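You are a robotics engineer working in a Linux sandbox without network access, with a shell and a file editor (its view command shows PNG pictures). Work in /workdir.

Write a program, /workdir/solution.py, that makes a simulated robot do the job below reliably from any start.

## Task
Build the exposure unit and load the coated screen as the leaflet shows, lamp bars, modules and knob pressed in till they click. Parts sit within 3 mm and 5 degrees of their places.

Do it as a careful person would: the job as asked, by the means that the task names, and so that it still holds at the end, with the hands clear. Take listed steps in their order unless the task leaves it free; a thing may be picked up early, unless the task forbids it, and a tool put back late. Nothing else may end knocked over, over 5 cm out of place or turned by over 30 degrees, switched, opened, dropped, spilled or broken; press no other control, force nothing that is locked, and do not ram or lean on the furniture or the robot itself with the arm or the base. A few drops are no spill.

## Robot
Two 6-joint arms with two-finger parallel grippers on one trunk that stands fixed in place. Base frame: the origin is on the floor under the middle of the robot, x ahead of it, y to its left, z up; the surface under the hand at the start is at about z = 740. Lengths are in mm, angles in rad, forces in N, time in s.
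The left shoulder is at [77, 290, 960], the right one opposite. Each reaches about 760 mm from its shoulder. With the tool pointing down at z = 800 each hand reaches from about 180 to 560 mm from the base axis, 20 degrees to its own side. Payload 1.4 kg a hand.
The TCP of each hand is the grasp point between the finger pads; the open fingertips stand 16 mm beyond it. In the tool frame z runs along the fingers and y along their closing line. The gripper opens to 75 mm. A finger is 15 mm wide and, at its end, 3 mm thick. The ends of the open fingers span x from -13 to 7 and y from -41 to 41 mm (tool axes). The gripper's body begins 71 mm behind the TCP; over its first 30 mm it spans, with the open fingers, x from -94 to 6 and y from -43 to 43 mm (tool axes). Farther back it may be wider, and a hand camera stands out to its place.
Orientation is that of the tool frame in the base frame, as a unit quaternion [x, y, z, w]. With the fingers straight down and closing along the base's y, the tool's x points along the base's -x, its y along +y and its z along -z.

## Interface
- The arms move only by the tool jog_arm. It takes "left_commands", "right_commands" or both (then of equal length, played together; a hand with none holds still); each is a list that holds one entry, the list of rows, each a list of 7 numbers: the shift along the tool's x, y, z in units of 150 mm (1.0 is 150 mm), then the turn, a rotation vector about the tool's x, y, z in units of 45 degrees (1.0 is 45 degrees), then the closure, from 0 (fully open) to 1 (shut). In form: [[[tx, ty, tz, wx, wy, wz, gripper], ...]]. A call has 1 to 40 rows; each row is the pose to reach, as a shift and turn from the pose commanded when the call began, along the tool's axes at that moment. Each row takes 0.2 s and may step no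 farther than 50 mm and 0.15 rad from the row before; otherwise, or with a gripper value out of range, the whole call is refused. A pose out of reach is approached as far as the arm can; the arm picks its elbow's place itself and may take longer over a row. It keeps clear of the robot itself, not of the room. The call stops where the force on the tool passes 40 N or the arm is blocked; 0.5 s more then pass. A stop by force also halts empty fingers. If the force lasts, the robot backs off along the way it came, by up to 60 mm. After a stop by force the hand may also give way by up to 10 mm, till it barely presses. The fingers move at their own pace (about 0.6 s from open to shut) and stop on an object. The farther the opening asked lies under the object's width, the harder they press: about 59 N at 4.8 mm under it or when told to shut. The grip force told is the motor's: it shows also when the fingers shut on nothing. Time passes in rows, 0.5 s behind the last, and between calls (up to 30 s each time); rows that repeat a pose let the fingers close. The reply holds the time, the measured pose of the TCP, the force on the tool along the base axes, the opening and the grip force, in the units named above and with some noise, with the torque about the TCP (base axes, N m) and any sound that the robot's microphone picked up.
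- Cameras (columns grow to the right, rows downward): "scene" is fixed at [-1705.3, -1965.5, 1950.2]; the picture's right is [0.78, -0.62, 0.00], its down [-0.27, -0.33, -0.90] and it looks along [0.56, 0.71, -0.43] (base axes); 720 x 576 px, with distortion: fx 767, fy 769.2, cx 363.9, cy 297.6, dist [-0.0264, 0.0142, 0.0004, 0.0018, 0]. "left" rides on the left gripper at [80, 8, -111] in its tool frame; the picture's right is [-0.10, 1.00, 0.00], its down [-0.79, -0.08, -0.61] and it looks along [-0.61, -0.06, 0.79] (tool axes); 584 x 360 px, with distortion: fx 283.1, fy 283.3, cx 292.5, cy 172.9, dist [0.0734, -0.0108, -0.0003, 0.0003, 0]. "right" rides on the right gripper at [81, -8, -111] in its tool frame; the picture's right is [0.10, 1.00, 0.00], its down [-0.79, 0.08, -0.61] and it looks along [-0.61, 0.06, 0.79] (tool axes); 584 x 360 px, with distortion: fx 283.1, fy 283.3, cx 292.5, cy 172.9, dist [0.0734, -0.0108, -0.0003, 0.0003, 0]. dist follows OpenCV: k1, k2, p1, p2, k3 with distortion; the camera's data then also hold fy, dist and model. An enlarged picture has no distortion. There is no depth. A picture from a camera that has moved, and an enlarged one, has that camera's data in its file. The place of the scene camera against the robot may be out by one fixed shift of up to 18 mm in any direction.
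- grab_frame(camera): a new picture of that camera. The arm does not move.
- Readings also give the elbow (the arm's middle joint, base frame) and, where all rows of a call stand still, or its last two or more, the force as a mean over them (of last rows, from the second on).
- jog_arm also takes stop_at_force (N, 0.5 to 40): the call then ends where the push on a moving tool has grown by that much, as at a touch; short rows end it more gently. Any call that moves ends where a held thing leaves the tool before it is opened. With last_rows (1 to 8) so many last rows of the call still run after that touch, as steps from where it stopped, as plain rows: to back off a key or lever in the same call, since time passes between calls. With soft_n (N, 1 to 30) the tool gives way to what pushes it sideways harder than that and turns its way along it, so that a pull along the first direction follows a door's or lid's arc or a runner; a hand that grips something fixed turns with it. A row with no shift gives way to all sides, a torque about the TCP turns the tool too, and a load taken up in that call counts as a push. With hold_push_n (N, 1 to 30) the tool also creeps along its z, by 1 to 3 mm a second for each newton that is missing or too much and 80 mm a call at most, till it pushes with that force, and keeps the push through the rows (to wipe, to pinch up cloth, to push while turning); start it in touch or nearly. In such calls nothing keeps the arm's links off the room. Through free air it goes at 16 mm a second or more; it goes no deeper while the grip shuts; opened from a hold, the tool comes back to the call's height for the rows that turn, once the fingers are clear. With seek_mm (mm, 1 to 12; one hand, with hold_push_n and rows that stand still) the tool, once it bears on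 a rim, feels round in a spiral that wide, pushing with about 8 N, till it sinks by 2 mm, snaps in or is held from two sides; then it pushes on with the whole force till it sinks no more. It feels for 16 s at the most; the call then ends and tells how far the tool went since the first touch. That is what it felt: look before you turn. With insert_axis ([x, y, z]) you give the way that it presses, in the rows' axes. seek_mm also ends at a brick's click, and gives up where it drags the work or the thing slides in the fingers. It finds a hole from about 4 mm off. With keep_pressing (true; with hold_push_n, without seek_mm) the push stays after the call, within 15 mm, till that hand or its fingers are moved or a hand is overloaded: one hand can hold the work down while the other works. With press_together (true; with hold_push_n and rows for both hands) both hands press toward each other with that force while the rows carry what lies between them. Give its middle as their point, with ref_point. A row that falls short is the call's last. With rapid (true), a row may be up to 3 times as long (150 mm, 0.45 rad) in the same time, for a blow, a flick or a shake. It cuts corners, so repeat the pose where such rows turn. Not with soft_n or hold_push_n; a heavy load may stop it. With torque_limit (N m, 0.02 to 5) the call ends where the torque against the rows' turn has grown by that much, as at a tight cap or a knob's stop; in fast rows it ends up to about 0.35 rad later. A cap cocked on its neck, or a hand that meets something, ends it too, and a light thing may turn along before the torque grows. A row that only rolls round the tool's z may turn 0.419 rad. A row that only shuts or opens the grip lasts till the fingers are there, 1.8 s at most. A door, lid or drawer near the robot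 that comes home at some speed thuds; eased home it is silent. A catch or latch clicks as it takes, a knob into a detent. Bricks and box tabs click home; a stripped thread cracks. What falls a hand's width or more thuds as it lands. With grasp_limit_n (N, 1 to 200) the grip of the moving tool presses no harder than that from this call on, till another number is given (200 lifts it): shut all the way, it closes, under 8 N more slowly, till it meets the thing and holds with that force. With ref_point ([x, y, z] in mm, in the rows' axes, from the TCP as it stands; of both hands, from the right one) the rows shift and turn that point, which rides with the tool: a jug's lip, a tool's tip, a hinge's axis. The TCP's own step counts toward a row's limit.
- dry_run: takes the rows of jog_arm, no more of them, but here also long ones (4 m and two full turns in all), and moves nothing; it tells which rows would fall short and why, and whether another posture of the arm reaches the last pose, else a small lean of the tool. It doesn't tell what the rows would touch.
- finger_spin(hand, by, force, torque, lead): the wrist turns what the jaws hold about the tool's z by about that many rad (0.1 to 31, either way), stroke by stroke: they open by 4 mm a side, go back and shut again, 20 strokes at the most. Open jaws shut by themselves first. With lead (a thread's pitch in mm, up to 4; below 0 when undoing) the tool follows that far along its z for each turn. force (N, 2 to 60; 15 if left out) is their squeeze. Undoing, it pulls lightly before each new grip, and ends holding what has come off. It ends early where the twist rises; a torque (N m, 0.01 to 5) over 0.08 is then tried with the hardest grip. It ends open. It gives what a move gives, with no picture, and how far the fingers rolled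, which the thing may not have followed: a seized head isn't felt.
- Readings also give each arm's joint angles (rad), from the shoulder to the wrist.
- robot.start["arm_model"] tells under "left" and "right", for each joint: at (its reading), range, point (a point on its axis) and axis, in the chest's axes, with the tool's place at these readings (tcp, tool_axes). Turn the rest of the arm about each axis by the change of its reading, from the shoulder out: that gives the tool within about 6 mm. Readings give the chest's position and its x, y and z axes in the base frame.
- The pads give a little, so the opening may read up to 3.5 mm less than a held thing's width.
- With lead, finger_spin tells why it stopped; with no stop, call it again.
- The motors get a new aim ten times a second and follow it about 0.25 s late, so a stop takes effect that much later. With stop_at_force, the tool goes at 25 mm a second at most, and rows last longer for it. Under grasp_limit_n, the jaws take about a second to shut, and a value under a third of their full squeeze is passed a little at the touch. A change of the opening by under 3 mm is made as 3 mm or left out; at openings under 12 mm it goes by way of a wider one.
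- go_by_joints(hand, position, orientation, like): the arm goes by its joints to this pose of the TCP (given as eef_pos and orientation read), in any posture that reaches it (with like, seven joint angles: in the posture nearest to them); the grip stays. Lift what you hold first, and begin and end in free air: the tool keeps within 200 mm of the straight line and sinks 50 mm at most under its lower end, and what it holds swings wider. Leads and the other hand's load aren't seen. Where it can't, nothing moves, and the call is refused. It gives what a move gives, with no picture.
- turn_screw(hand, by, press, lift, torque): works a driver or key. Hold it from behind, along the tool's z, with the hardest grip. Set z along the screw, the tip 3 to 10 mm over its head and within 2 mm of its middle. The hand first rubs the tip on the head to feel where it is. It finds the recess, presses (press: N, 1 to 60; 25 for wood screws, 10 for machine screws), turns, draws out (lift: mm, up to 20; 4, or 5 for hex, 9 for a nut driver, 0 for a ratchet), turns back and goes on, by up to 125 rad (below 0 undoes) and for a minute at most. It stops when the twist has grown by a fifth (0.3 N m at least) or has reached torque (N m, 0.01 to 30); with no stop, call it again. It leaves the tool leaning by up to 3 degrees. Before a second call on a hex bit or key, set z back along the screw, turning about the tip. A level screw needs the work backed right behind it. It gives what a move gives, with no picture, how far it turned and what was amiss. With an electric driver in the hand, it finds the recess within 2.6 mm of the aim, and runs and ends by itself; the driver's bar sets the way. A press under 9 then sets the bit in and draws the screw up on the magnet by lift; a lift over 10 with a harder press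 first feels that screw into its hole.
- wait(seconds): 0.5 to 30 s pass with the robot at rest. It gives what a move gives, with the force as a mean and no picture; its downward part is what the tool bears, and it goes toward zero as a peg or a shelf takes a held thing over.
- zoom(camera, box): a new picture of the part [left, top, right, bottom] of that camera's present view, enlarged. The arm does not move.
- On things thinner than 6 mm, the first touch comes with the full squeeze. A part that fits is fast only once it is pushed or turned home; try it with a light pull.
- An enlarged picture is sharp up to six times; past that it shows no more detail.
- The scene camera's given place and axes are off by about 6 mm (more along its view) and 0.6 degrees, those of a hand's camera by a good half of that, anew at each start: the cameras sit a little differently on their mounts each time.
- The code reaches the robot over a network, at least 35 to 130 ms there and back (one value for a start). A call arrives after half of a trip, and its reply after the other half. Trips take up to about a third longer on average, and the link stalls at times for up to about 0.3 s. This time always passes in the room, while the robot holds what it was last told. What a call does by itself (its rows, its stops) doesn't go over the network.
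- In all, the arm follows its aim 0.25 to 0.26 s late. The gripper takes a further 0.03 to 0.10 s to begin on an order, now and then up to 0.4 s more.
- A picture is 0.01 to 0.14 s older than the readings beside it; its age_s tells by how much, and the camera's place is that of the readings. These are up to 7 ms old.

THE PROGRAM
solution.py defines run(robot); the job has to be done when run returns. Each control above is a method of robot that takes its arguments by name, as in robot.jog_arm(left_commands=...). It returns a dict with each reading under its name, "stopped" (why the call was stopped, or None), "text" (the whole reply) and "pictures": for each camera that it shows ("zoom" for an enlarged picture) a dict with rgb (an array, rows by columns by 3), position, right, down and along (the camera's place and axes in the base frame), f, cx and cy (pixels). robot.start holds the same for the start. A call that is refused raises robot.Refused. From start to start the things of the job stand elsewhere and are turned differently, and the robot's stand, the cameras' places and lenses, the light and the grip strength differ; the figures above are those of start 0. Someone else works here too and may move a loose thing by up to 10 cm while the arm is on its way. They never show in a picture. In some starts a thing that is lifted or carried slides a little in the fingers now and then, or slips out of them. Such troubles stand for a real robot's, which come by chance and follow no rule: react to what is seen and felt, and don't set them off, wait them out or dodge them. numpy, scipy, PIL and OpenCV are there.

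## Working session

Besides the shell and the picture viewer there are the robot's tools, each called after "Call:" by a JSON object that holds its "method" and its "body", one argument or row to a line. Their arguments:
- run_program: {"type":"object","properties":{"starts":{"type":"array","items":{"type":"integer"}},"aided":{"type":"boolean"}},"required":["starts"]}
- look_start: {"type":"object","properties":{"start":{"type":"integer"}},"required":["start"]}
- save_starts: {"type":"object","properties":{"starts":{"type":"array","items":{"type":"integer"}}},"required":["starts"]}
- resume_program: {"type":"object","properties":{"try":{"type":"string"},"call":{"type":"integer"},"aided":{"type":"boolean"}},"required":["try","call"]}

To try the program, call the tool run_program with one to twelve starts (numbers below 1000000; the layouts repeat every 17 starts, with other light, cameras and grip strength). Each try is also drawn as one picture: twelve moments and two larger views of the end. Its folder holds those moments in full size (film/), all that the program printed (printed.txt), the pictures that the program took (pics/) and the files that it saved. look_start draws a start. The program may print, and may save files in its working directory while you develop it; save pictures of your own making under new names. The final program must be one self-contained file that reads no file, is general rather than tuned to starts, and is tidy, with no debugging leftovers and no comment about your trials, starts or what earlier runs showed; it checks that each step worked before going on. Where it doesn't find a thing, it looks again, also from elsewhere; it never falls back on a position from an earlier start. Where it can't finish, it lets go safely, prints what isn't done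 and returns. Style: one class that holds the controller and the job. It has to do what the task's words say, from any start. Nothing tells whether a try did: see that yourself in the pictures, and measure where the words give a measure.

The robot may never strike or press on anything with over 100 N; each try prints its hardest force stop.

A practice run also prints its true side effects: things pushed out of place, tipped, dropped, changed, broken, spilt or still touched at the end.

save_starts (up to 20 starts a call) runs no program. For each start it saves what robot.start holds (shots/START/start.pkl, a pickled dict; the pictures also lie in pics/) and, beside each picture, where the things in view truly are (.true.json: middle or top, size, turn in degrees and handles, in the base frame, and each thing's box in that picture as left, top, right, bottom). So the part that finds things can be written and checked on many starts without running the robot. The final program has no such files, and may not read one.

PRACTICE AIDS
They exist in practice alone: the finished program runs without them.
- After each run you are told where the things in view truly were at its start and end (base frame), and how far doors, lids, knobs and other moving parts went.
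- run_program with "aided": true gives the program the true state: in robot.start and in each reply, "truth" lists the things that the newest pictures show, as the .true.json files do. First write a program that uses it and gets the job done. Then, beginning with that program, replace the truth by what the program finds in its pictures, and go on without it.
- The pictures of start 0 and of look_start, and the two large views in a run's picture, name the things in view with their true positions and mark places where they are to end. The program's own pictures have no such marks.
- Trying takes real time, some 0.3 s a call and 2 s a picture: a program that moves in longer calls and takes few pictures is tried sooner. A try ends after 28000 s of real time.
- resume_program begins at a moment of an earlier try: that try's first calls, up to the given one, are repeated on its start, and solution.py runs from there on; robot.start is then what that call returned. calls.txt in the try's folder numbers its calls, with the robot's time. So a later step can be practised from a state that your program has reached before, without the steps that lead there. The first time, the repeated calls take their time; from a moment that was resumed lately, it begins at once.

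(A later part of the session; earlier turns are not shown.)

```bash
cd /workdir; cat src/h_handle.py
```

```text
    # ------------------------------------------------------------ handling parts

    def refit(self, pictures, thing, *spread):
        """Fits a thing near its known pose; spreads as in stiffness."""
        T, model = self.place_of(thing), SHAPES['unit' if thing is self.case and self.loading else thing.kind]
        views = self.views(pictures, thing.kind, T, thing)
        fits = [fit(views, model, T, stiffness(*spread), (*coarse, 1.2, .7, .5, .4)) for coarse in ((), (4, 2.8, 1.8))]
        return max(fits, key=lambda found: found.merit - (norm((found.T - T)[:2, 3]) / spread[0]) ** 2)

    def correct(self, arm, miss, pivot):
        """Moves the hand's aim by what a point of it was seen to miss."""
        self.settle(arm, nudged(tool_pose(arm, arm.aim), miss, pivot))

    def close_up(self, arm, thing):
        model = SHAPES[thing.kind]
        return self.snap(arm, apply(self.place_of(thing), model.centre), norm(model.size) / 2 + 12)

    def grip(self, arm, thing, stance):
        """Steers the fingers round a part by sight, shuts them, and measures how it sits between them."""
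        model, down = SHAPES[thing.kind], way_in(stance['tool'])
        gap = min(45, apply(thing.T, model.corners)[:, 2].max() + 24 - stance['tool'][2, 3])
        round_from_above = not PARTS[thing.kind].period and abs(thing.T[2, 2]) > .9
        self.call_up(arm)
        arm.opening = min(75, stance['width'] + stance['margin'])
        self.approach(arm, shift(-gap * down) @ stance['tool'])
        for _ in range(3):
            found = self.refit([self.close_up(arm, thing)], thing, 5, 5, .7, .5, .5, .1 if round_from_above else 4)
            if found.score < (.55 if norm((found.T - thing.T)[:2, 3]) < 4 else .64):
                raise Setback(f'the {thing.kind} is no longer where it was')
            tool = found.T @ inv(thing.T) @ stance['tool']
            miss = difference(shift(-gap * down) @ tool, tool_pose(arm, arm.q), PADS)
            self.correct(arm, miss, PADS)
            if norm(miss[:2]) < stance['margin'] / 4:
                break
        if thing.seat is not None:
            self.case.T = shift((found.T - thing.T)[:3, 3] * [1, 1, 0]) @ self.case.T
        self.step(arm, (gap - 5) * down, 6)
        self.creep(arm, tool, down)
        if down @ (tool - tool_pose(arm, arm.q))[:3, 3] > 7:
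            for other in self.things:
                other.unsure |= other.seat is None and norm((other.T - thing.T)[:2, 3]) < 90 + SHAPES[other.kind].size[0] / 2
            self.slide(arm, shift(-(gap + 10) * down) @ tool)
            raise Setback(f'something is in the way to the {thing.kind}')
        self.set_opening(arm, 0, 4)
        if not -np.clip(.11 * stance['width'], 3.8, 5) < arm.width - stance['width'] < 3:
            raise Setback(f'the fingers did not get the {thing.kind}')
        along_pads = difference(inv(tool_pose(arm, arm.q)) @ tool, np.eye(4), PADS) * [1, 0, 1, 0, 1, 0]
        arm.held, arm.grasp, thing.seat = thing, nudged(np.eye(4), along_pads, PADS) @ stance['grasp'], None
        arm.grasp = self.fit_grasp(arm, [self.close_up(arm, thing)], grounded=True)
        arm.point = apply(arm.grasp, model.centre)

    def lift(self, arm):
        part = PARTS[arm.held.kind]
        self.step(arm, 8 * Z, 3, part.weight * Z)
        self.step(arm, max(30, part.entry) * Z)

    def let_go(self, arm, margin=8):
        """Opens the fingers and draws them out."""
        if arm.held:
            arm.held.T, arm.held = self.place_of(arm.held), None
        self.set_opening(arm, min(75, arm.width + margin + 2))
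        arm.point = PADS
        self.step(arm, -35 * way_in(tool_pose(arm, arm.aim)), 7, np.zeros(3))

    def land(self, arm, move):
        """Lowers the held part onto what is under it, and hands its weight over."""
        self.step(arm, move, 2.5)
        self.play(arm, [arm.aim] * 2, push=np.zeros(3))

    def fit_grasp(self, arm, pictures, grounded=False):
        """Fits the held part between the pads, where pictures tell little about its distance.

        While it stands on the ground its height is known; afterwards a change has to show clearly to be believed."""
        thing, tools = arm.held, [tool_pose(arm, picture.q) for picture in pictures]
        model, down = SHAPES[thing.kind], way_in(tools[0]) @ tools[0][:3, :3]
        views = [self.views([picture], thing.kind, tool @ arm.grasp, thing, tool)[0] for picture, tool in zip(pictures, tools)]
        level = np.cross(Y, down)

        def trial(doubt, slides, turns, *guesses):
            turns = np.diag(turns) * DEG
            modes = np.block([[np.diag(slides) @ [level, Y, down], np.zeros((3, 3))],
                              [np.cross(turns, apply(arm.grasp, model.centre) - PADS), turns]])
            fits = [fit(views, model, guess @ arm.grasp, np.linalg.inv(modes.T @ modes),
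                        (2.5, 1.7, 1.2, .7, .5, .4), arm.grasp) for guess in (np.eye(4), *guesses)]
            return [(found.merit - doubt * len(views), found) for found in fits]

        if grounded:
            trials = trial(0, (3, .5, .1), (.5, .5, .7), *shift(np.outer([-3, 3], level)))
        else:
            trials = [*trial(0, (.03, .1, .03), (.1, .1, .1)),
                      *trial(4, (.03, .1, 4), (.1, .1, .1), *shift(np.outer([-3, 3, 7], down))),
                      *trial(35 if thing.kind == 'fan' else 13, (2 if model.size[0] > 100 else .03, .5, 2), (2, 5, 1),
                             *(about(PADS, ry(swing)) for swing in (-18, -8, 8, 18))),
                      *trial(35 if thing.kind == 'fan' else 15, (4, .3, 6), (1, 2, .5),
                             *shift(lattice([-3, 3], [0], [0, 6]) @ [level, Y, down]))]
            if thing.kind in ('pane', 'screen'):
                trials += trial(2.5, (3, .1, .03), (.1, .1, .1), *shift(np.outer([-3, 3], level)))
        found = max(trials, key=lambda entry: entry[0])[1]
        return found.T if found.score > (.5 if grounded else .65) else arm.grasp

    def check_grasp(self, arm):
        """Follows a part that has slid in the fingers; as what lies behind it can feign that, it has to show from three places."""
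        pictures, corners = [self.close_up(arm, arm.held)], SHAPES[arm.held.kind].corners
        grasp = self.fit_grasp(arm, pictures)
        if norm(apply(grasp, corners) - apply(arm.grasp, corners), axis=1).max() > 1:
            tool = tool_pose(arm, arm.aim)
            moves = [25 * Z, 25 * Z + 20 * unit((arm.links.base - tool[:3, 3]) @ tool[:3, 1] * tool[:3, 1] * [1, 1, 0])]
            for move in moves:
                self.step(arm, move)
                pictures.append(self.close_up(arm, arm.held))
            grasp = self.fit_grasp(arm, pictures)
            for move in moves[::-1]:
                self.step(arm, -move)
        arm.grasp = grasp

    def set_down(self, arm, stance):
        """Puts the held part on the bench; one that is to drop from an edge onto its face is pressed down a little."""
        self.travel(arm, readings_for(arm, shift(25 * Z) @ stance['tool']))
        self.check_grasp(arm)
        self.settle(arm, shift(10 * Z) @ stance['tool'] @ stance['grasp'] @ inv(arm.grasp))
        self.land(arm, -12.5 * Z)
        if stance['margin'] == NARROW[0][1]:
            self.step(arm, -3 * Z, 1, -3 * Z)
        self.let_go(arm, stance['margin'])

    def seated(self, *kinds):
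        return [thing for kind in kinds for thing in self.things if thing.kind == kind and thing.seat is not None]

    def landmarks(self):
        """What tells where the case is; the last is the nearest to the work."""
        return [self.case, *self.seated('pane')] if self.loading else [self.case]

    def sight_seat(self, arm, seat):
        """Looks past the held part for its place, and follows the case by what shows of it."""
        radius = max(norm(SHAPES[arm.held.kind].size[:2]) / 2 + 45, 120 * self.loading)
        picture, goal = self.snap(arm, self.place_of(arm.held)[:3, 3], radius), None
        for mark in self.landmarks():
            found = self.refit([picture], mark, 3, 3, 1, .3, .3, 1.5)
            if found.score > .55 and found.sought > 20:
                goal = found.T @ inv(self.place_of(mark)) @ self.case.T @ seat
                self.case.T = levelled(goal, TABLE + seat[2, 3]) @ inv(seat)
        if goal is None:
            raise Setback('the case is no longer where it was')
        return goal

    def line_up(self, arm, seat, aside):
        """Steers the held part by sight to just over its place, and returns how far over."""
        thing, part = arm.held, PARTS[arm.held.kind]
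        foot = lattice([-.5, .5], [-.5, .5], [0]) * SHAPES[thing.kind].size * bool(part.period)
        for look in range(7):
            goal = shift((part.entry + HOVER) * Z + aside) @ self.sight_seat(arm, seat)
            off = apply(goal, foot) - apply(self.place_of(thing), foot)
            if norm(off[:, :2], axis=1).max() < .5 + .15 * look and np.abs(off[:, 2]).max() < 3:
                return HOVER - off[:, 2].mean()
            miss = difference(goal, self.place_of(thing))
            self.correct(arm, miss * (1 if norm(miss[:3]) > 4 else .6), arm.grasp[:3, 3])
        return HOVER

    def press_home(self, arm, goal, most):
        """Presses harder and harder until the part clicks; if it does not, takes it higher, clear of the socket's rim."""
        thing, width = arm.held, arm.width
        for force in np.linspace(9, most, 5):
            if not self.clicked:
                self.bear(arm, -force * Z)
        self.bear(arm, -4 * Z)
        in_socket = (inv(goal) @ self.place_of(thing))[2, 3] < 5
        self.bear(arm, np.zeros(3))
        tool, rise = tool_pose(arm, arm.q), SHAPES[thing.kind].size[2] + 2.5 - apply(inv(arm.grasp), PADS)[2]
        if in_socket and not self.clicked:
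            self.set_opening(arm, width + 6)
            self.creep(arm, shift(min(rise, 2.8) * Z) @ tool, Z)
        if in_socket and not self.clicked:
            self.set_opening(arm, 0)
            arm.grasp = shift((tool - tool_pose(arm, arm.q))[2, 3] * tool[2, :3]) @ arm.grasp
            if arm.width < width / 2:
                raise Setback(f'the fingers lost the {thing.kind}')
        return self.clicked

    def lower(self, arm, seat, landed=0):
        """Steers a part that has play in its place down to the very middle of it; tells whether it got down."""
        thing, limit, near = arm.held, np.inf, .6 if landed else 1
        for _ in range(12):
            miss = difference(self.sight_seat(arm, seat), self.place_of(thing))[:3]
            height, aside = -miss[2], np.clip(.6 * miss, -3, 3) * [1, 1, 0]
            if height > limit:
                return False
            if height > 11:
                self.step(arm, aside - 9 * Z, 2.5)
                limit = height - 2
                continue
            if landed and norm(miss[:2]) < near + .15 * landed:
                break
            if landed:
                self.step(arm, 9 * Z, 3, PARTS[thing.kind].weight * Z)
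                self.correct(arm, np.r_[aside - 2 * Z, 0, 0, 0], PADS)
            self.land(arm, -7 * Z if landed else aside - (max(height, 0) + 1.5) * Z)
            landed, limit = landed + 1, 2.7 if thing.kind == 'screen' else 7
        return True

    def insert(self, arm, seat):
        """Puts the held part into its place; where it lands on the rim, that tells its true distance for the next try."""
        thing, part, most = arm.held, PARTS[arm.held.kind], 26
        mouth, middle = part.entry - (1.8 if part.clicks else 3), seat
        for pad in self.seated('pad'):
            seat = shift((pad.seat - seat)[:3, 3] * [1, 1, 0]) @ seat
        self.approach(arm, shift((part.entry + 15) * Z) @ self.case.T @ seat @ inv(arm.grasp))
        ahead = unit(np.cross(tool_pose(arm, arm.q)[:3, 1], Z))
        for along, across in ((0, 0), (0, 0), (1, 0), (-1, 0), (0, 1), (0, -1), (2, 0), (-2, 0)):
            self.check_grasp(arm)
            gap = self.line_up(arm, seat, 1.1 * (along * ahead + across * np.cross(Z, ahead)))
            for depth in (gap + 7.5, 3, 3)[:1 if part.clicks else 3]:
                self.step(arm, -depth * Z, 2)
                if part.clicks:
                    self.bear(arm, -4 * Z)
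                goal = self.sight_seat(arm, seat)
                *aside, height = (inv(goal) @ self.place_of(thing))[:3, 3]
                if height < mouth or norm(aside) > 1.5:
                    break
            if part.clicks and (height < mouth or height < part.entry + 1 and norm(aside) < 1.2 or self.clicked):
                self.step(arm, -max(height, 0) * Z, 4)
                if self.press_home(arm, goal, most):
                    return
                most = min(most + 3, 33)
            elif height >= mouth:
                ray = arm.eye[:3, 3] - arm.grasp[:3, 3]
                ray /= max(.4 * norm(ray), tool_pose(arm, arm.q)[2, :3] @ ray)
                arm.grasp = shift(np.clip(part.entry - .5 - height, -3, 3) * ray * (SHAPES[thing.kind].size[1] < 45)) @ arm.grasp
            elif not self.loading:
                return self.land(arm, -(max(height, 0) + 1.5) * Z)
            elif self.lower(arm, middle):
                return
            self.bear(arm, part.weight * Z)
            self.step(arm, (part.entry + HOVER + 4 - (inv(goal) @ self.place_of(thing))[2, 3]) * Z, 4)
            self.settle(arm, shift((part.entry + HOVER) * Z) @ goal @ inv(arm.grasp))
        raise Setback(f'the {thing.kind} does not go in')

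    def check_seated(self, thing, seat):
        """Measures from several sides whether a part sits in its place, and where it and the loose ones under it sit."""
        middle = SHAPES[thing.kind].centre
        pictures = self.look_round(apply(self.place_of(thing), middle), 70 if thing.kind == 'post' else 105, 2 + self.loading)
        for mark, spread in zip(self.landmarks(), ((6, 6, 3, .7, .7, 2), (2, 2, 2, .3, .3, 1))):
            fits = [self.refit([picture], mark, *spread) for picture in pictures]
            for picture, found in zip(pictures, fits):
                picture.T = self.place_of(mark) @ inv(found.T) @ picture.T
            pictures = [picture for picture, found in zip(pictures, fits) if found.score > .55]
            if len(pictures) < 2:
                raise Setback('the case is no longer where it was')
        found = self.refit(pictures, thing, 3, 3, 3, 1.5, 1.5, 3)
        off = difference(inv(self.case.T) @ found.T, seat, middle)
        aside, proud = 9 if self.loading else 3, 6 if thing.kind in ('pad', 'weight') else 3
        if found.score < .5 or norm(off[:2]) > aside or off[2] > proud or norm(off[3:5]) > 4 * DEG:
            thing.T, thing.seat = found.T, None
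            raise Setback(f'the {thing.kind} does not sit in its place')
        for other in self.seated('screen', 'pad', 'weight') or [thing]:
            found = self.refit(pictures, other, 1.5, 1.5, .2, .1, .1, 1.5) if self.loading else found
            other.seat = levelled(inv(self.case.T) @ found.T, other.seat[2, 3])

    def centre(self, plan):
        """Checks a part that was let go in its place, and sets it anew as long as the load sits off the middle.

        A screen that has been shoved aside is pushed back with what lies in it."""
        arm, thing, aim = plan.arm, plan.thing, plan.seat
        for attempt in range(6):
            self.check_seated(thing, plan.seat)
            offs = [(other.seat - plan.seat)[:3, 3] * [1, 1, 0] for other in self.seated('screen', 'pad', 'weight')]
            limits = np.minimum(2.3, np.array([1.9, 1.8, 1.4][3 - len(offs):]) + .15 * attempt)
            if all(norm(off) < limit for off, limit in zip(offs, limits)) or attempt == 5:
                return
            thing.T, aim = self.place_of(thing), shift(-.5 * np.mean(offs[1:] or offs, axis=0)) @ aim
            plan.put['tool'] = thing.T @ inv(plan.put['grasp'])
            self.grip(arm, thing, plan.put)
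            if len(offs) > 1 and norm(offs[0]) > limits[0]:
                play = 2.6 if thing.kind == 'pad' else 3.6
                self.lower(arm, shift(-play * np.sign(offs[0]) * (np.abs(offs[0]) > 1)) @ aim, 1)
            self.lower(arm, aim, 1)
            thing.seat = plan.seat
            self.let_go(arm)

    # ------------------------------------------------------------ moving the case

    def lane(self, goal):
        """The room that the case sweeps on its way to a goal."""
        block = shape(box(0, 0, 296, 206, 0, 40, 'plain'))
        return [(block, nudged(self.case.T, share * difference(goal, self.case.T), (0, 0, 0))) for share in np.linspace(0, 1, 7)]

    def working_place(self):
        """The nearest place between the mats to which the case can be drawn."""
        fixed = height_map([(SHAPES[fixture.kind], fixture.T) for fixture in self.fixtures]) > TABLE + 1
        front = apply(self.case.T, SHAPES['case'].corners)[:, 0].min()
        farthest = min(front - self.bench()[0, 0] + 25, self.case.T[0, 3] - 345)
        moves = [shift((-pull, aside, 0)) @ self.case.T for pull in np.arange(farthest, 20, -20) for aside in (0, 10, -10, 20, -20)]
        touched = (fixed & (height_map(self.lane(self.case.T)[:1]) > TABLE + 1)).sum()
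        return next((goal for goal in moves if (fixed & (height_map(self.lane(goal)) > TABLE + 1)).sum() <= touched), self.case.T)

    def rim_hold(self, goal):
        """The arm and the tool's pose on the case's rim, nearly in line with its weight, that serve best for a move."""
        obstacles, options = self.obstacles(self.case), []
        holds = [pose(rz(turned + flip) @ DOWN @ ry(lean), (*point, RIM - 1.5 + abs(lean) / 15)) @ shift(-PADS)
                 for turned, point in [*((0, (x, y)) for x in range(-40, 21, 10) for y in (-93.5, 93.5)),
                                       *((90, (-138.5, y)) for y in range(-40, 41, 10))]
                 for flip in (0, 180) for lean in range(-30, 31, 10)]
        T = self.case.T @ np.array(holds)
        out_of_line = (apply(T, PADS) - apply(self.case.T, (25, 0, 0)))[:, 1]
        for arm in self.arms.values():
            leeway = np.min([self.leeway(arm, readings_for(arm, shift(up * Z) @ end @ holds))
                             for end in (self.case.T, goal) for up in (0, 50)], axis=0)
            room = np.min([headroom(obstacles.wide, fingers_at(T, 18)), self.clearance(arm, T, obstacles.far),
                           self.clearance(arm, goal @ holds, obstacles.far)], axis=0)
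            cost = np.abs(out_of_line) / 15 + 5 * (1 + T[:, 2, 2]) + 12 * np.maximum(0, .4 - leeway) + 100 * ((room < 0) | (leeway < 0))
            options.append((cost.min(), arm, holds[cost.argmin()]))
        cost, arm, hold = min(options, key=lambda option: option[0])
        if cost >= 100:
            raise Setback('the case cannot be taken by its rim')
        return arm, hold

    def slide_case(self, goal):
        """Slides the case by its rim, with a push that grows until it keeps up."""
        if norm((goal - self.case.T)[:2, 3]) < 15:
            return
        self.find_case()
        arm, hold = self.rim_hold(goal)
        self.call_up(arm)
        arm.opening = 18
        self.approach(arm, shift(25 * Z) @ self.case.T @ hold)
        found = self.refit([self.snap(arm)], self.case, 5, 5, 1.5, .3, .3, 2)
        if found.score < .55:
            raise Setback('the case is no longer where it was')
        self.correct(arm, difference(shift(20 * Z) @ found.T @ hold, tool_pose(arm, arm.q), PADS), PADS)
        self.step(arm, -22 * Z, 5)
        self.set_opening(arm, 0)
        if not 1.5 < arm.width < 6:
            raise Setback('the fingers did not get the rim')
        start, way, force = tool_pose(arm, arm.q), (goal - self.case.T)[:3, 3], 5
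        for _ in range(30):
            gone = (tool_pose(arm, arm.q) - start)[:3, 3] @ unit(way)
            self.case.T = levelled(shift(gone * unit(way)) @ found.T, TABLE)
            if gone > norm(way) + 2:
                break
            behind = (tool_pose(arm, arm.aim) - start)[:3, 3] @ unit(way) - gone
            force = np.clip(force + .12 * (behind - 3), 0, 24)
            self.slide(arm, shift(min(gone + 18, norm(way) + 10) * unit(way)) @ start, 3, force * unit(way))
        self.bear(arm, np.zeros(3))
        self.let_go(arm, 13)
        self.find_case()

    # ------------------------------------------------------------ the job

    def free_hand(self, arm):
        """Puts what the hand still holds back where it took it, unless it has clicked in, and opens the fingers."""
        if arm.opening and not arm.held:
            return
        source, arm.source = arm.source, None
        self.bear(arm, np.zeros(3))
        if arm.held and source and self.clicked:
            arm.held.seat = source.seat
        elif arm.held and source and not arm.opening and arm.width > 6:
            self.lift(arm)
            return self.set_down(arm, source.pick)
        self.let_go(arm, 14)

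    def recover(self):
        """Frees the hands and looks how things stand."""
        for arm in self.arms.values():
            self.free_hand(arm)
        self.find_case()
        for thing in [thing for thing in self.things if thing.unsure and thing.seat is None]:
            self.find_again(thing)

    def persist(self, action, *arguments):
        """Does an action, and again after each setback."""
        for self.setbacks in range(10):
            try:
                if self.setbacks and self.things:
                    self.recover()
                return action(*arguments)
            except Setback as setback:
                print(f'Trying again, as {setback}.')
        raise Failure

    def advance(self, things, seats=(), keep_free=()):
        """Takes the handiest of some loose parts one hop toward a seat, or out of the way."""
        things[0].unsure = True
        plan = self.choose(things, seats, keep_free)
        thing, arm, things[0].unsure = plan.thing, plan.arm, False
        thing.unsure, arm.source, self.clicked = True, plan, False
        self.grip(arm, thing, plan.pick)
        self.lift(arm)
        if plan.seat is None:
            self.set_down(arm, plan.put)
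            self.find_again(thing)
            return
        self.insert(arm, plan.seat)
        thing.seat, arm.source = plan.seat, None
        self.unchecked = None if PARTS[thing.kind].clicks else plan
        self.let_go(arm)
        if PARTS[thing.kind].clicks and not self.clicked:
            thing.seat = None
            raise Setback(f'the {thing.kind} came loose again')

    def fit_one(self, kind, places):
        """Brings one part of a kind nearer to its place or into it, and checks it there."""
        if self.unchecked and self.unchecked.thing.seat is None:
            self.unchecked = None
        if not self.unchecked and self.open_seats(kind, places):
            if self.missing(kind) == len(self.open_seats(kind, places)):
                self.take_stock([kind])
            things = [thing for thing in self.things if thing.kind == kind and thing.seat is None]
            if not things:
                raise Setback(f'a {kind} is not to be found')
            self.advance(things, self.open_seats(kind, places))
        if self.unchecked:
            self.centre(self.unchecked)
            self.unchecked = None

    def open_seats(self, kind, places):
        taken = [thing.seat[:3, 3] for thing in self.things if thing.kind == kind and thing.seat is not None]
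        return [shift(place) for place in places if all(norm(place - other) > 10 for other in taken)]

    def install(self, steps):
        for kind, places in steps:
            for _ in range(8 + 4 * len(places)):
                if self.open_seats(kind, places):
                    self.persist(self.fit_one, kind, places)
            if self.open_seats(kind, places):
                raise Failure

    def shift_case(self, goal):
        """Clears the way of the case and slides it there; where that fails, the job goes on with the case as it stands."""
        if norm((goal - self.case.T)[:2, 3]) < 15:
            return
        lane = self.lane(goal)
        swept = height_map(lane) > TABLE + 1

        def clear_and_slide():
            for _ in range(12):
                things = [thing for thing in self.things
                          if thing.seat is None and swept[map_index(apply(thing.T, SHAPES[thing.kind].edges['point']))].any()]
                if not things:
                    return self.slide_case(goal)
                self.advance(things, (), lane)

        try:
            self.persist(clear_and_slide)
        except Failure:
            print('The case could not be moved.')
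            self.recover()

    def build(self):
        self.persist(self.take_stock, PARTS, self.persist(self.survey))
        home = self.case.T
        self.shift_case(self.working_place())
        self.install(FITTING)
        way = (home - self.case.T)[:3, 3]
        self.shift_case(shift(max(0, norm(way) - 28) * unit(way)) @ self.case.T)
        self.install(LOADING[:1])
        self.loading = True
        self.install(LOADING[1:])

    def run(self):
        try:
            self.build()
        except Setback as setback:
            print(f'Giving up, as {setback}.')
        except Failure:
            print('Giving up.')
        for arm in list(self.arms.values()) * 3:
            try:
                self.free_hand(arm)
                self.park(arm)
            except Setback as setback:
                print(f'While clearing the hands, {setback}.')
        undone = [f'{len(self.open_seats(*step))} x {step[0]}' for step in FITTING + LOADING if self.open_seats(*step)]
        print('Not in place: ' + ', '.join(undone) if undone else 'The unit is built and the screen is loaded.')


def run(robot):
    ExposureUnitBuilder(robot).run()
```

```bash
cd /workdir; cat mk.sh; cat dev.py; sed -n 1,80p src/f_move.py; grep -n "STRAIGHT\|NARROW\|ASKEW\|TIPPED" src/*.py; grep -n "def grasps" -A45 src/c_vision.py
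```

```text
#!/bin/bash
# mk.sh [run_dir call 'job expr']
cd /workdir; cat src/*.py dev.py > solution.py
[ -n "$1" ] && printf "RESUME=('%s',%s)\nJOB=lambda B:(%s)\n" "$1" "$2" "$3" >> solution.py
python3 - <<'P'
import ast,builtins
t=ast.parse(open('/workdir/solution.py').read())
d={n.id for n in ast.walk(t) if isinstance(n,ast.Name) and not isinstance(n.ctx,ast.Load)}|{n.name for n in ast.walk(t) if isinstance(n,(ast.FunctionDef,ast.ClassDef,ast.ExceptHandler))}|{n.arg for n in ast.walk(t) if isinstance(n,ast.arg)}|{(n.asname or n.name).split('.')[0] for n in ast.walk(t) if isinstance(n,ast.alias)}|set(dir(builtins))|{'RESUME'}
u={n.id for n in ast.walk(t) if isinstance(n,ast.Name)}-d
a={n.attr for n in ast.walk(t) if isinstance(n,ast.Attribute) and getattr(n.value,'id',0)=='self'}-d-{n.attr for n in ast.walk(t) if isinstance(n,ast.Attribute) and isinstance(n.ctx,ast.Store)}
if u|a:print('UNDEFINED',u|a)
P


# ---- dev only
import pickle,time,traceback,sys,os,functools
np.set_printoptions(precision=2,suppress=True,linewidth=170)
KIND={'exposure unit case':'case','lamp bar':'bar','cooling fan':'fan','lamp driver':'driver','timer knob':'knob','switch module':'switch','corner post':'post','framed glass pane':'pane','coated screen':'screen','pressure pad':'pad','ring weight':'weight'}
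LOG=open('log.txt','w');DEV=Record(R=None,B=None,depth=0,shots=[],states={})
import builtins
def log(*a): builtins.print(DEV.R.n,' '.join(' '.join(map(str,a)).replace('[ ','[').replace('. ',' ').replace('.0,','').replace('.0]',']').replace(' ]',']').split()),file=LOG,flush=True)
def tilt(T): return np.degrees(np.arccos(np.clip(T[2,2],-1,1)))
def pdesc(T,kind=None): return '%s y%.1f T%.1f'%((apply(T,SHAPES[kind].centre) if kind else T[:3,3]).round(1),heading(T[:3,0]),tilt(T))
def d6(A,B,p=(0,0,0)): return (difference(A,B,p)*[1,1,1,57.3,57.3,57.3]).round(1)
class Rec:
    def __init__(s,r): s.r=r;s.start=r.start;s.Refused=r.Refused;s.n=0;s.t=0;s.truth=[]
    def __getattr__(s,name):
        def f(**k):
            s.n+=1;r=getattr(s.r,name)(**k);s.t=r.get('time_s',s.t);s.truth=r.get('truth',s.truth)
            if name!='zoom':
                s.last=r;x=[l for l in r['text'].split('\n') if not l.startswith(('left','right','chest','time','stops so far'))]
                if x:log('   >>',x)
            elif 'heard' in r['text']:log('>>zoom',r['text'][-60:])
            return r
        return f
def truth(kind,p):
    t=min([t for t in DEV.R.truth if KIND.get(t['name'])==kind],key=lambda t:norm(p-t['centre']),default=None)
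    return '' if t is None else 'true %s y%d T%d'%(t['centre'],t['yaw'],t['tilt'])
def shot(tag,f):
    for m in f.matches: DEV.shots.append((DEV.R.n,tag,m.picture.n,m.pixels.astype(np.float32),m.crisp.astype(np.float16)))
PICS={}
def hook(name,before=None,after=None):
    f=getattr(ExposureUnitBuilder,name)
    def g(s,*a,**k):
        if before:before(s,*a,**k)
        DEV.depth+=1
        try:r=f(s,*a,**k)
        except Setback as e:
            if not getattr(e,'seen',0):log('SETBACK in',name,e);e.seen=1
            raise
        finally:DEV.depth-=1
        if after:after(s,r,*a,**k)
        return r
    setattr(ExposureUnitBuilder,name,g)
def st(x): T=x['tool'];return '%s@%s tilt%d ask%d m%d'%(HANDS[x['arm']][0],T[:3,3].round().astype(int),180-tilt(T),np.degrees(np.arcsin(abs(T[2,1]))),x['margin'])
def keep(s,*a,**k):
    if not any(arm.held for arm in s.arms.values()): DEV.states[DEV.R.n]=pickle.dumps({k:v for k,v in vars(s).items() if k!='robot'});log('-- state')
def snapped(s,p,*a,**k): p.n=DEV.R.n;PICS[p.n]=(cv2.imencode('.jpg',p.rgb[...,::-1],[1,97])[1],p.arm.name,p.q,p.width,p.focal,p.centre)
def held(s,arm): return (d6(s.place_of(arm.held),DEV.goal) if getattr(DEV,'goal',None) is not None else pdesc(s.place_of(arm.held)),truth(arm.held.kind,s.place_of(arm.held)[:3,3])) if arm.held else (tool_pose(arm,arm.q)[:3,3],)
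hook('snap',None,snapped)
hook('fit_one',keep);hook('line_up',None,lambda s,*a:log('lined'));hook('shift_case',lambda s,g:(keep(s),log('move_case',pdesc(s.case.T),'->',pdesc(g))))
hook('inspect',None,lambda s,f,kind,T:(log('inspect',kind,'%.2f'%f.score,pdesc(f.T,kind),truth(kind,f.T[:3,3])),shot('inspect '+kind,f)))
hook('find_case',None,lambda s,r:log('case',pdesc(s.case.T),truth('case',X)))
hook('choose',None,lambda s,P,*a:log('plan',P.thing.kind,'%.1f'%P.cost,st(P.pick),'->',st(P.put),'' if P.seat is not None else 'STAGE'))
hook('refit',None,lambda s,f,p,t,*a:(setattr(DEV,'rs',f.score),((t is s.case or t.seat is not None) and f.score>.65 and abs(d6(f.T,s.place_of(t))).max()<3) or log('refit',t.kind,'%.2f n%d'%(f.score,f.sought),d6(f.T,s.place_of(t),SHAPES[t.kind].centre)),shot(t.kind,f)))
def rel(kind,p):
    c=[t for t in DEV.R.truth if KIND.get(t['name'])=='case'];ts=[t for t in DEV.R.truth if KIND.get(t['name'])==kind]
    return min([((rz(-c[0]['yaw'])@np.subtract(t['centre'],c[0]['centre']))[:2]-p[:2]).round(1) for t in ts],key=norm) if c and ts else '?'
hook('check_seated',None,lambda s,r,t,seat:log('stack' if s.loading else 'check',*['%s %s true %s'%(o.kind,(o.seat-seat)[:2+(o is t),3].round(1),rel(o.kind,seat[:,3])) for o in s.seated('screen','pad','weight') or [t]],'%.2f'%DEV.rs))
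hook('correct',lambda s,arm,m,p:arm.held or log('correct',(m*[1,1,1,57.3,57.3,57.3]).round(1)))
hook('grip',lambda s,*a:setattr(DEV,'goal',None),lambda s,r,arm,t,*a:log('picked',t.kind,'w',arm.width,'sag',d6(tool_pose(arm,arm.q),tool_pose(arm,arm.aim))))
def mg(s,r,arm,ps,grounded=False):
    p=ps[-1];T=tool_pose(arm,p.q)@r;f=fit(s.views([p],arm.held.kind,T,arm.held),SHAPES[arm.held.kind],T,stiffness(*[.01]*6),(.4,));shot('held',f);d=d6(r,arm.grasp,apply(inv(arm.grasp),PADS))
    if grounded or abs(d).max()>.45 or f.score<.6 or len(ps)>1:log('grasp%d %.2f n%d'%(len(ps),f.score,f.sought),d)
hook('fit_grasp',None,mg)
hook('sight_seat',None,lambda s,g,arm,*a:(setattr(DEV,'goal',g),arm.held and log('see %.2f'%DEV.rs,*held(s,arm))))
hook('bear',None,lambda s,r,arm,F:log('bear %.0f'%F[2],*held(s,arm),'F',np.round(DEV.R.last[arm.name+'_ft_force']).astype(int),*[F[:2].round()]*int(norm(F[:2])>1)))
for n in('insert','set_down','find_again','travel'):hook(n,None if n=='travel' else functools.partial(lambda n,s,*a:log(n),n))
print=lambda *a:log('PRINT',*a) if str(a[0]).startswith('Trying') else (log('PRINT',*a),sys.stdout.write(a[0]+'\n'))
def dev_run(robot,job):
    R=DEV.R=Rec(robot);t=time.process_time();B=DEV.B=ExposureUnitBuilder.__new__(ExposureUnitBuilder)
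    try:
        if 'RESUME' in globals():
            run_dir,n=RESUME;vars(B).update(pickle.loads(pickle.load(open(f'/workdir/runs/{run_dir}/dev.pkl','rb'))['states'][n]));B.robot=R;R.n=n;vars(B).setdefault('loading',B.case.kind=='unit');B.case.kind='case';vars(B).setdefault('clicked',False);[vars(a).setdefault('wall',720) for a in B.arms.values()]
        else:B.__init__(R)
        job(B)
    except Exception: traceback.print_exc(file=sys.stdout);traceback.print_exc(file=LOG)
    log('end; cpu %.0f'%(time.process_time()-t));pickle.dump(dict(shots=DEV.shots,pics=PICS,states=DEV.states),open('dev.pkl','wb'))
def run(robot): dev_run(robot,globals().get('JOB',lambda B:B.run()))
hook('set_opening',None,lambda s,r,arm,o,*a:o or log('shut w',arm.width,'want',getattr(DEV,'want',0),'at',tool_pose(arm,arm.q)[:3,3].round(1),'truth',truth(DEV.kind,tool_pose(arm,arm.q)[:3,3]) if hasattr(DEV,'kind') else ''))
hook('grip',lambda s,arm,t,st:(setattr(DEV,'want',round(float(st['width']),1)),setattr(DEV,'kind',t.kind)))
    # ------------------------------------------------------------ moving

    def obstacles(self, *skip):
        heights = self.surface(*skip)
        near = widened(heights, 2)
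        wide = widened(near, 4)
        return Record(heights=heights, near=near, wide=wide, far=widened(wide, 10))

    @staticmethod
    def leeway(arm, q):
        """How far the joints are from their limits and the elbow from stretching, in rad."""
        return np.minimum(np.minimum(q - arm.links.range[:, 0], arm.links.range[:, 1] - q).min(-1), q[..., 2] + .95)

    @staticmethod
    def within_reach(arm, q):
        low, high = (arm.links.range + [.02, -.02]).T
        return np.clip(q, np.r_[low[:2], -1.15, low[3:]], high)

    @staticmethod
    def clearance(arm, T, heights):
        """Room in mm that the hand's bulk has over a surface and beside the robot, the parked arm and the wall."""
        bulk = apply(T, BULK)
        x, y = bulk[..., 0], bulk[..., 1] * SIDE[arm.name]
        beside = np.min([x - 172, np.hypot(x - 60, y - 300) - 90, arm.wall - y, np.hypot(x - 130, y + 400) - 200], axis=(0, -1))
        forearm = arm.wall - 85 - apply(T, arm.links.wrist)[..., 1] * SIDE[arm.name]
        return np.min([headroom(heights, bulk) - 3, 3 * beside, 3 * forearm], axis=0)

    def play(self, arm, path, openings=None, trim=None, push=None):
        """Sends joint angles as rows, led by a trim and by what a steadily changing push needs.

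        A call that is cut short is a setback."""
        path, trim = np.array(path), arm.trim if trim is None else trim
        pushes = np.linspace(arm.push, arm.push if push is None else push, len(path) + 1)[1:]
        poses = forward(arm.links, self.within_reach(arm, path + trim + strain(arm.links, path, pushes, arm.point)))
        openings = np.broadcast_to(arm.opening if openings is None else openings, len(poses))
        while len(poses):
            steps = inv(arm.command) @ poses[:40]
            turns = rotvec(steps[:, :3, :3])
            count = max(1, np.cumprod(norm(turns, axis=1) < 2).sum())
            rows = np.c_[steps[:, :3, 3] / 150, turns / (45 * DEG), np.clip(1 - openings[:40] / 75, 0, 1)][:count]
            reply = self.call('jog_arm', **{arm.name + '_commands': [rows.tolist()]})
            self.take_readings(reply)
            arm.command, arm.opening = poses[count - 1], openings[count - 1]
            if reply['stopped'] or 'out of reach' in reply['text']:
                self.rebase(arm)
                arm.astray, reason = True, reply['stopped'] or 'out of reach'
                if not arm.opening or 'left the tool' not in reason:
                    raise Setback(f'the {arm.name} arm was stopped ({reason})')
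            else:
                poses, openings = poses[count:], openings[count:]
        arm.aim, arm.trim, arm.push = self.within_reach(arm, path[-1]), trim, pushes[-1]

    @staticmethod
    def sweep(arm, start, end, stride=40):
        """Evenly spaced joint angles, eased in at the end, that keep within the limits of a row."""
        poses = forward(arm.links, np.linspace(start, end, 21))
        steps = inv(poses[:-1]) @ poses[1:]
        count = 20 * max(norm(steps[:, :3, 3], axis=1).max() / stride, norm(rotvec(steps[:, :3, :3]), axis=1).max() / .12)
        share = np.cumsum([.5, *[1] * int(count), .5])
        return start + (end - start) * (share / share[-1])[:, None]

    def slide(self, arm, T, stride=12, push=None):
        """Moves the fingers along a straight line."""
        start = tool_pose(arm, arm.aim)
        step = difference(T, start)
        count = 1 + int(max(norm(step[:3]) / stride, norm(step[3:]) / .08))
        path = readings_for(arm, np.array([nudged(start, step * (k + 1) / count, (0, 0, 0)) for k in range(count)]))
        self.play(arm, path, push=push)

    def step(self, arm, move, stride=12, push=None):
        self.slide(arm, shift(move) @ tool_pose(arm, arm.aim), stride, push)

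    def creep(self, arm, T, way):
        """Edges on along a way until the readings show the fingers level with T."""
        for _ in range(3):
            rest = way @ (T - tool_pose(arm, arm.q))[:3, 3]
            if rest < .8:
                return
            self.step(arm, min(rest, 5) * way, 2)

src/c_vision.py:243:STRAIGHT = [(np.eye(3), 16, 0), (np.eye(3), 8, 1.5)]
src/c_vision.py:246:ASKEW = [(rx(a) @ rz(b), 18, 2 + (abs(a) + abs(b)) / 8) for a in (-16, 0, 16) for b in (-18, 0, 18) if a or b]
src/c_vision.py:247:TIPPED = [(ry(a), 8, abs(a) / 8) for a in (-24, -12, 12, 24)]
src/c_vision.py:248:NARROW = [(np.eye(3), 3, 4)]
src/g_plan.py:103:            if leans is TIPPED:
src/g_plan.py:146:        picks = self.stances(kind, thing.T, here, STRAIGHT + ASKEW * int(norm(SHAPES[kind].size) < 66), around)
src/g_plan.py:166:                level = self.stances(kind, lie, spots, STRAIGHT[:1], obstacles)
src/g_plan.py:170:                                                                  spots, NARROW, obstacles) for tip in (-34, 34))])
src/g_plan.py:172:                    level = np.r_[level, self.stances(kind, lie, spots, TIPPED, obstacles)]
src/h_handle.py:122:        if stance['margin'] == NARROW[0][1]:
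253:def grasps(kind):
254-    """Tool poses in a part's frame; those that differ only by the part's symmetry share a family."""
255-    part, rows = PARTS[kind], []
256-    for axis, width, point in part.grips:
257-        turns = {'x': [rz(90)], 'y': [rz(0)], 'z': [rx(90)], 'any': rz(np.arange(0, 180, 15))}[axis]
258-        flaw = .04 * norm(point - SHAPES[kind].centre)
259-        for R in (R @ rz(flip) @ DOWN for R in turns for flip in (0, 180)[:1 + any(point[:2])]):
260-            # The screen is held near a corner, so that the camera sees past it.
261-            middle = point + R @ X * (np.abs(R @ X) @ SHAPES[kind].size / 2 - 42) * (kind == 'screen')
262-            rows += [(pose(R @ ry(lean), middle) @ shift(-PADS - back * Z), width, flaw + back / 3)
263-                     for lean in np.arange(-180, 180, 7.5) for back in (0, 2.5)[:1 + int(kind == 'post')]]
264-    T, width, flaw = map(np.array, zip(*rows))
265-    twins = pose(rz(np.arange(0, 360, part.period or 7.5)))
266-    family = np.tile(np.arange(len(rows)), len(twins))
267-    return Record(T=np.concatenate(twins[:, None] @ T), family=family, width=width[family],
268-                  flaw=(flaw - flaw.min())[family])
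269-
270-
271-def least(values, index, size):
272-    """The least value under each index."""
273-    result = np.full(size, np.inf)
274-    np.minimum.at(result, index, values)
275-    return result
276-
277-
278-def way_in(T):
279-    """The direction nearest to straight down in which open fingers slide past what is between them."""
280-    return unit(T[..., 2, 1:2] * T[..., :3, 1] - Z)
```

```bash
cd /workdir; grep -n "^PARTS" -B22 -A45 src/b_shapes.py; cat st.py; cat ed.py
```

```text
193-PINK, RED = ((-1.5, .5), (.4, 2), (.08, 1)), ((-1.5, .5), (.4, 2), (-.4, .15))
194-PURPLE, WHITE = ((-1.6, .5), (0, .65), (.2, 1.5)), ((.15, 2), (-.04, .16), (-.02, .3))
195-BLACK, GREY = ((-3, -.35), (-.03, .17), (-.08, .17)), ((-.9, 2), (-.03, .12), (.02, .22))
196-PLY, CREAM = ((-.1, 2), (-.03, .35), (-.45, -.06)), ((-.35, 2), (.02, .14), (-.07, .1))
197-SHEEN = ((-.35, .1), (0, .09), (.025, .12))
198-
199-
200-def traits(colours, period, entry, grips, count=1, lying=(), clicks=False, weight=.2):
201-    """period: the turn after which it looks the same (0: round); entry: how far it slides into its place;
202-    grips: (closing axis, width, middle of the pads); lying: other ways in which it is looked for."""
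203-    return Record(colours=colours, period=period, entry=entry, grips=grips, count=count, lying=lying, clicks=clicks,
204-                  weight=weight)
205-
206-
207-def across(axis, width, *heights):
208-    return [(axis, width, (0, 0, height)) for height in heights]
209-
210-
211-def by_rim(x, y, *heights):
212-    return [grip for z in heights for grip in (('x', 14, (x, 0, z)), ('y', 14, (0, y, z)))]
213-
214-
215:PARTS = {
216-    'screen': traits([PINK, PLY], 180, 9, by_rim(70, 55, 15.5, 17, 18.5), weight=1),
217-    'pane': traits([GREY], 180, 7.3, by_rim(86, 71, 8.5, 10.5), weight=2.7),
218-    'pad': traits([PLY, BLACK, WHITE], 180, 17, across('any', 14.5, 48), weight=.7),
219-    'bar': traits([PURPLE, WHITE], 180, 6.6, [*across('y', 14, .5, 10, 12.5), ('z', 15.4, (0, -10, 7.7))], 4, [rx(90)], True),
220-    'weight': traits([BLACK, SHEEN], 0, 41.3, across('y', 52, 12), weight=3),
221-    'fan': traits([BLACK], 90, 5.5, across('y', 40, 15.5, 18.5), clicks=True),
222-    'switch': traits([RED], 90, 5.5, across('y', 24, 11, 14.5, 18), 1, [rx(90)], True),
223-    'driver': traits([GREY, CREAM], 180, 5.5, across('y', 30, 17.5) + across('x', 50, 17.5), clicks=True),
224-    'knob': traits([CREAM, WHITE], 0, 11, across('y', 21.8, 9, 11.5), 1, [rx(90)], True),
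225-    'post': traits([BLACK, SHEEN], 0, 23, across('y', 16, 32, 46) + across('z', 63, 31.5), 4, [rx(90), rx(52), rx(36)]),
226-}
227-
228-# The leaflet's steps: a kind of part and its places in the case's frame.
229-FITTING = [('bar', BAR_PLACES), *[(kind, [(*SOCKETS.get(kind, SHAFT)[:2], DECK)])
230-                                  for kind in ('fan', 'driver', 'knob', 'switch')], ('post', POST_PLACES)]
231-LOADING = [(kind, [(-40, 0, z)]) for kind, z in (('pane', PANE), ('screen', 70.8), ('pad', 72.3), ('weight', 93.6))]
232-HOVER = 4
233-
234-
235-def resting(model, R):
236-    """Poses with these turns that have the model's middle over the origin and its lowest point level with it."""
237-    T = pose(R, -R @ model.centre)
238-    T[..., 2, 3] -= apply(T, model.corners)[..., 2].min(-1)
239-    return T
240-
241-
242-def rests(kind, cell):
243-    """Every way that a part may lie, turned in steps that move its corners by about two cells."""
244-    model, part = SHAPES[kind], PARTS[kind]
245-    step = min(15, 4 * cell / norm(model.size) / DEG)
246-    turns = [rz(np.arange(0, part.period or 1, step))] + [rz(np.arange(0, 360, step)) @ R for R in part.lying]
247-    return resting(model, np.concatenate(turns))
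248-
249-
250-def turnovers(model):
251-    """The ways in which a part can be put on another face and still fill about the same room."""
252-    turns = [rx(90), rx(-90), rx(180), ry(90), ry(-90)]
253-    return [about(model.centre, R) for R in turns if np.abs(np.abs(R @ model.size) - model.size).max() < 6]
254-
255-
256-def crossings(model, points, eye):
257-    """Which bodies each ray from a point to the eye passes, and how far along it leaves them."""
258-    start = points.astype(np.float32) @ model.planes[:, :3].T + model.planes[:, 3]
259-    change = model.planes[:, :3] @ eye.astype(np.float32) + model.planes[:, 3] - start
260-    share = -start / np.where(change == 0, 1e-6, change)
"""load a dev state offline: B=state(run,call)"""
import glob,pickle,sys,types,numpy as np
G=globals();exec(compile(''.join(open(f).read() for f in sorted(glob.glob('/workdir/src/*.py'))),'all','exec'),G)
np.set_printoptions(precision=2,suppress=True,linewidth=170)
_D={}
def data(run):
    if run not in _D:_D.clear();_D[run]=pickle.load(open(f'/workdir/runs/{run}/dev.pkl','rb'))
    return _D[run]
def up(B):
    vars(B).setdefault('loading',B.case.kind=='unit');B.case.kind='case';vars(B).setdefault('clicked',False)
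def state(run,n):
    S=data(run)['states'];k=max([k for k in S if k<=n] or [min(S)]);B=ExposureUnitBuilder.__new__(ExposureUnitBuilder);vars(B).update(pickle.loads(S[k]));B.n=k;up(B);[vars(a).setdefault('wall',720) for a in B.arms.values()];return B
def pic(B,run,n):
    j,h,q,w,f,c=data(run)['pics'][n];arm=B.arms[h];arm.q,arm.width=q,w
    p=B.develop(arm,dict(rgb=cv2.imdecode(j,1)[...,::-1],f=f,cx=c[0]+.5,cy=c[1]+.5));p.n=n;return p
def tilt(T): return np.degrees(np.arccos(np.clip(T[2,2],-1,1)))
def pd(T,kind=None): return '%s y%.0f T%.0f'%((apply(T,SHAPES[kind].centre) if kind else T[:3,3]).round().astype(int),heading(T[:3,0]),tilt(T))
def sd(x): T=x['tool'];return '%s@%s t%d ask%d m%d'%(HANDS[x['arm']][0],T[:3,3].round().astype(int),180-tilt(T),np.degrees(np.arcsin(abs(T[2,1]))),x['margin'])
def pl(P): return 'none' if not np.isfinite(P.cost) else '%s %.1f %s -> %s %s'%(P.thing.kind,P.cost,sd(P.pick),sd(P.put),'' if P.seat is not None else 'STAGE')
def top(B,name='m.png'):
    h=B.surface();im=cv2.applyColorMap(np.clip((h-738)*3,0,255).astype(np.uint8),cv2.COLORMAP_TURBO)[40:340,130:770][::-1,::-1];return im
"""dev: exact replacement helper"""
def sub(f,a,b):
    f='/workdir/src/'+f if '/' not in f else f;s=open(f).read();assert s.count(a)==1,(f,s.count(a),a);open(f,'w').write(s.replace(a,b))
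def cut(f,a,z,b=''):
    """replace from a up to (not including) z"""
    f='/workdir/src/'+f if '/' not in f else f;s=open(f).read();assert s.count(a)==1,(f,s.count(a),a);i=s.index(a);j=s.index(z,i+1) if z else len(s);open(f,'w').write(s[:i]+b+s[j:])
```

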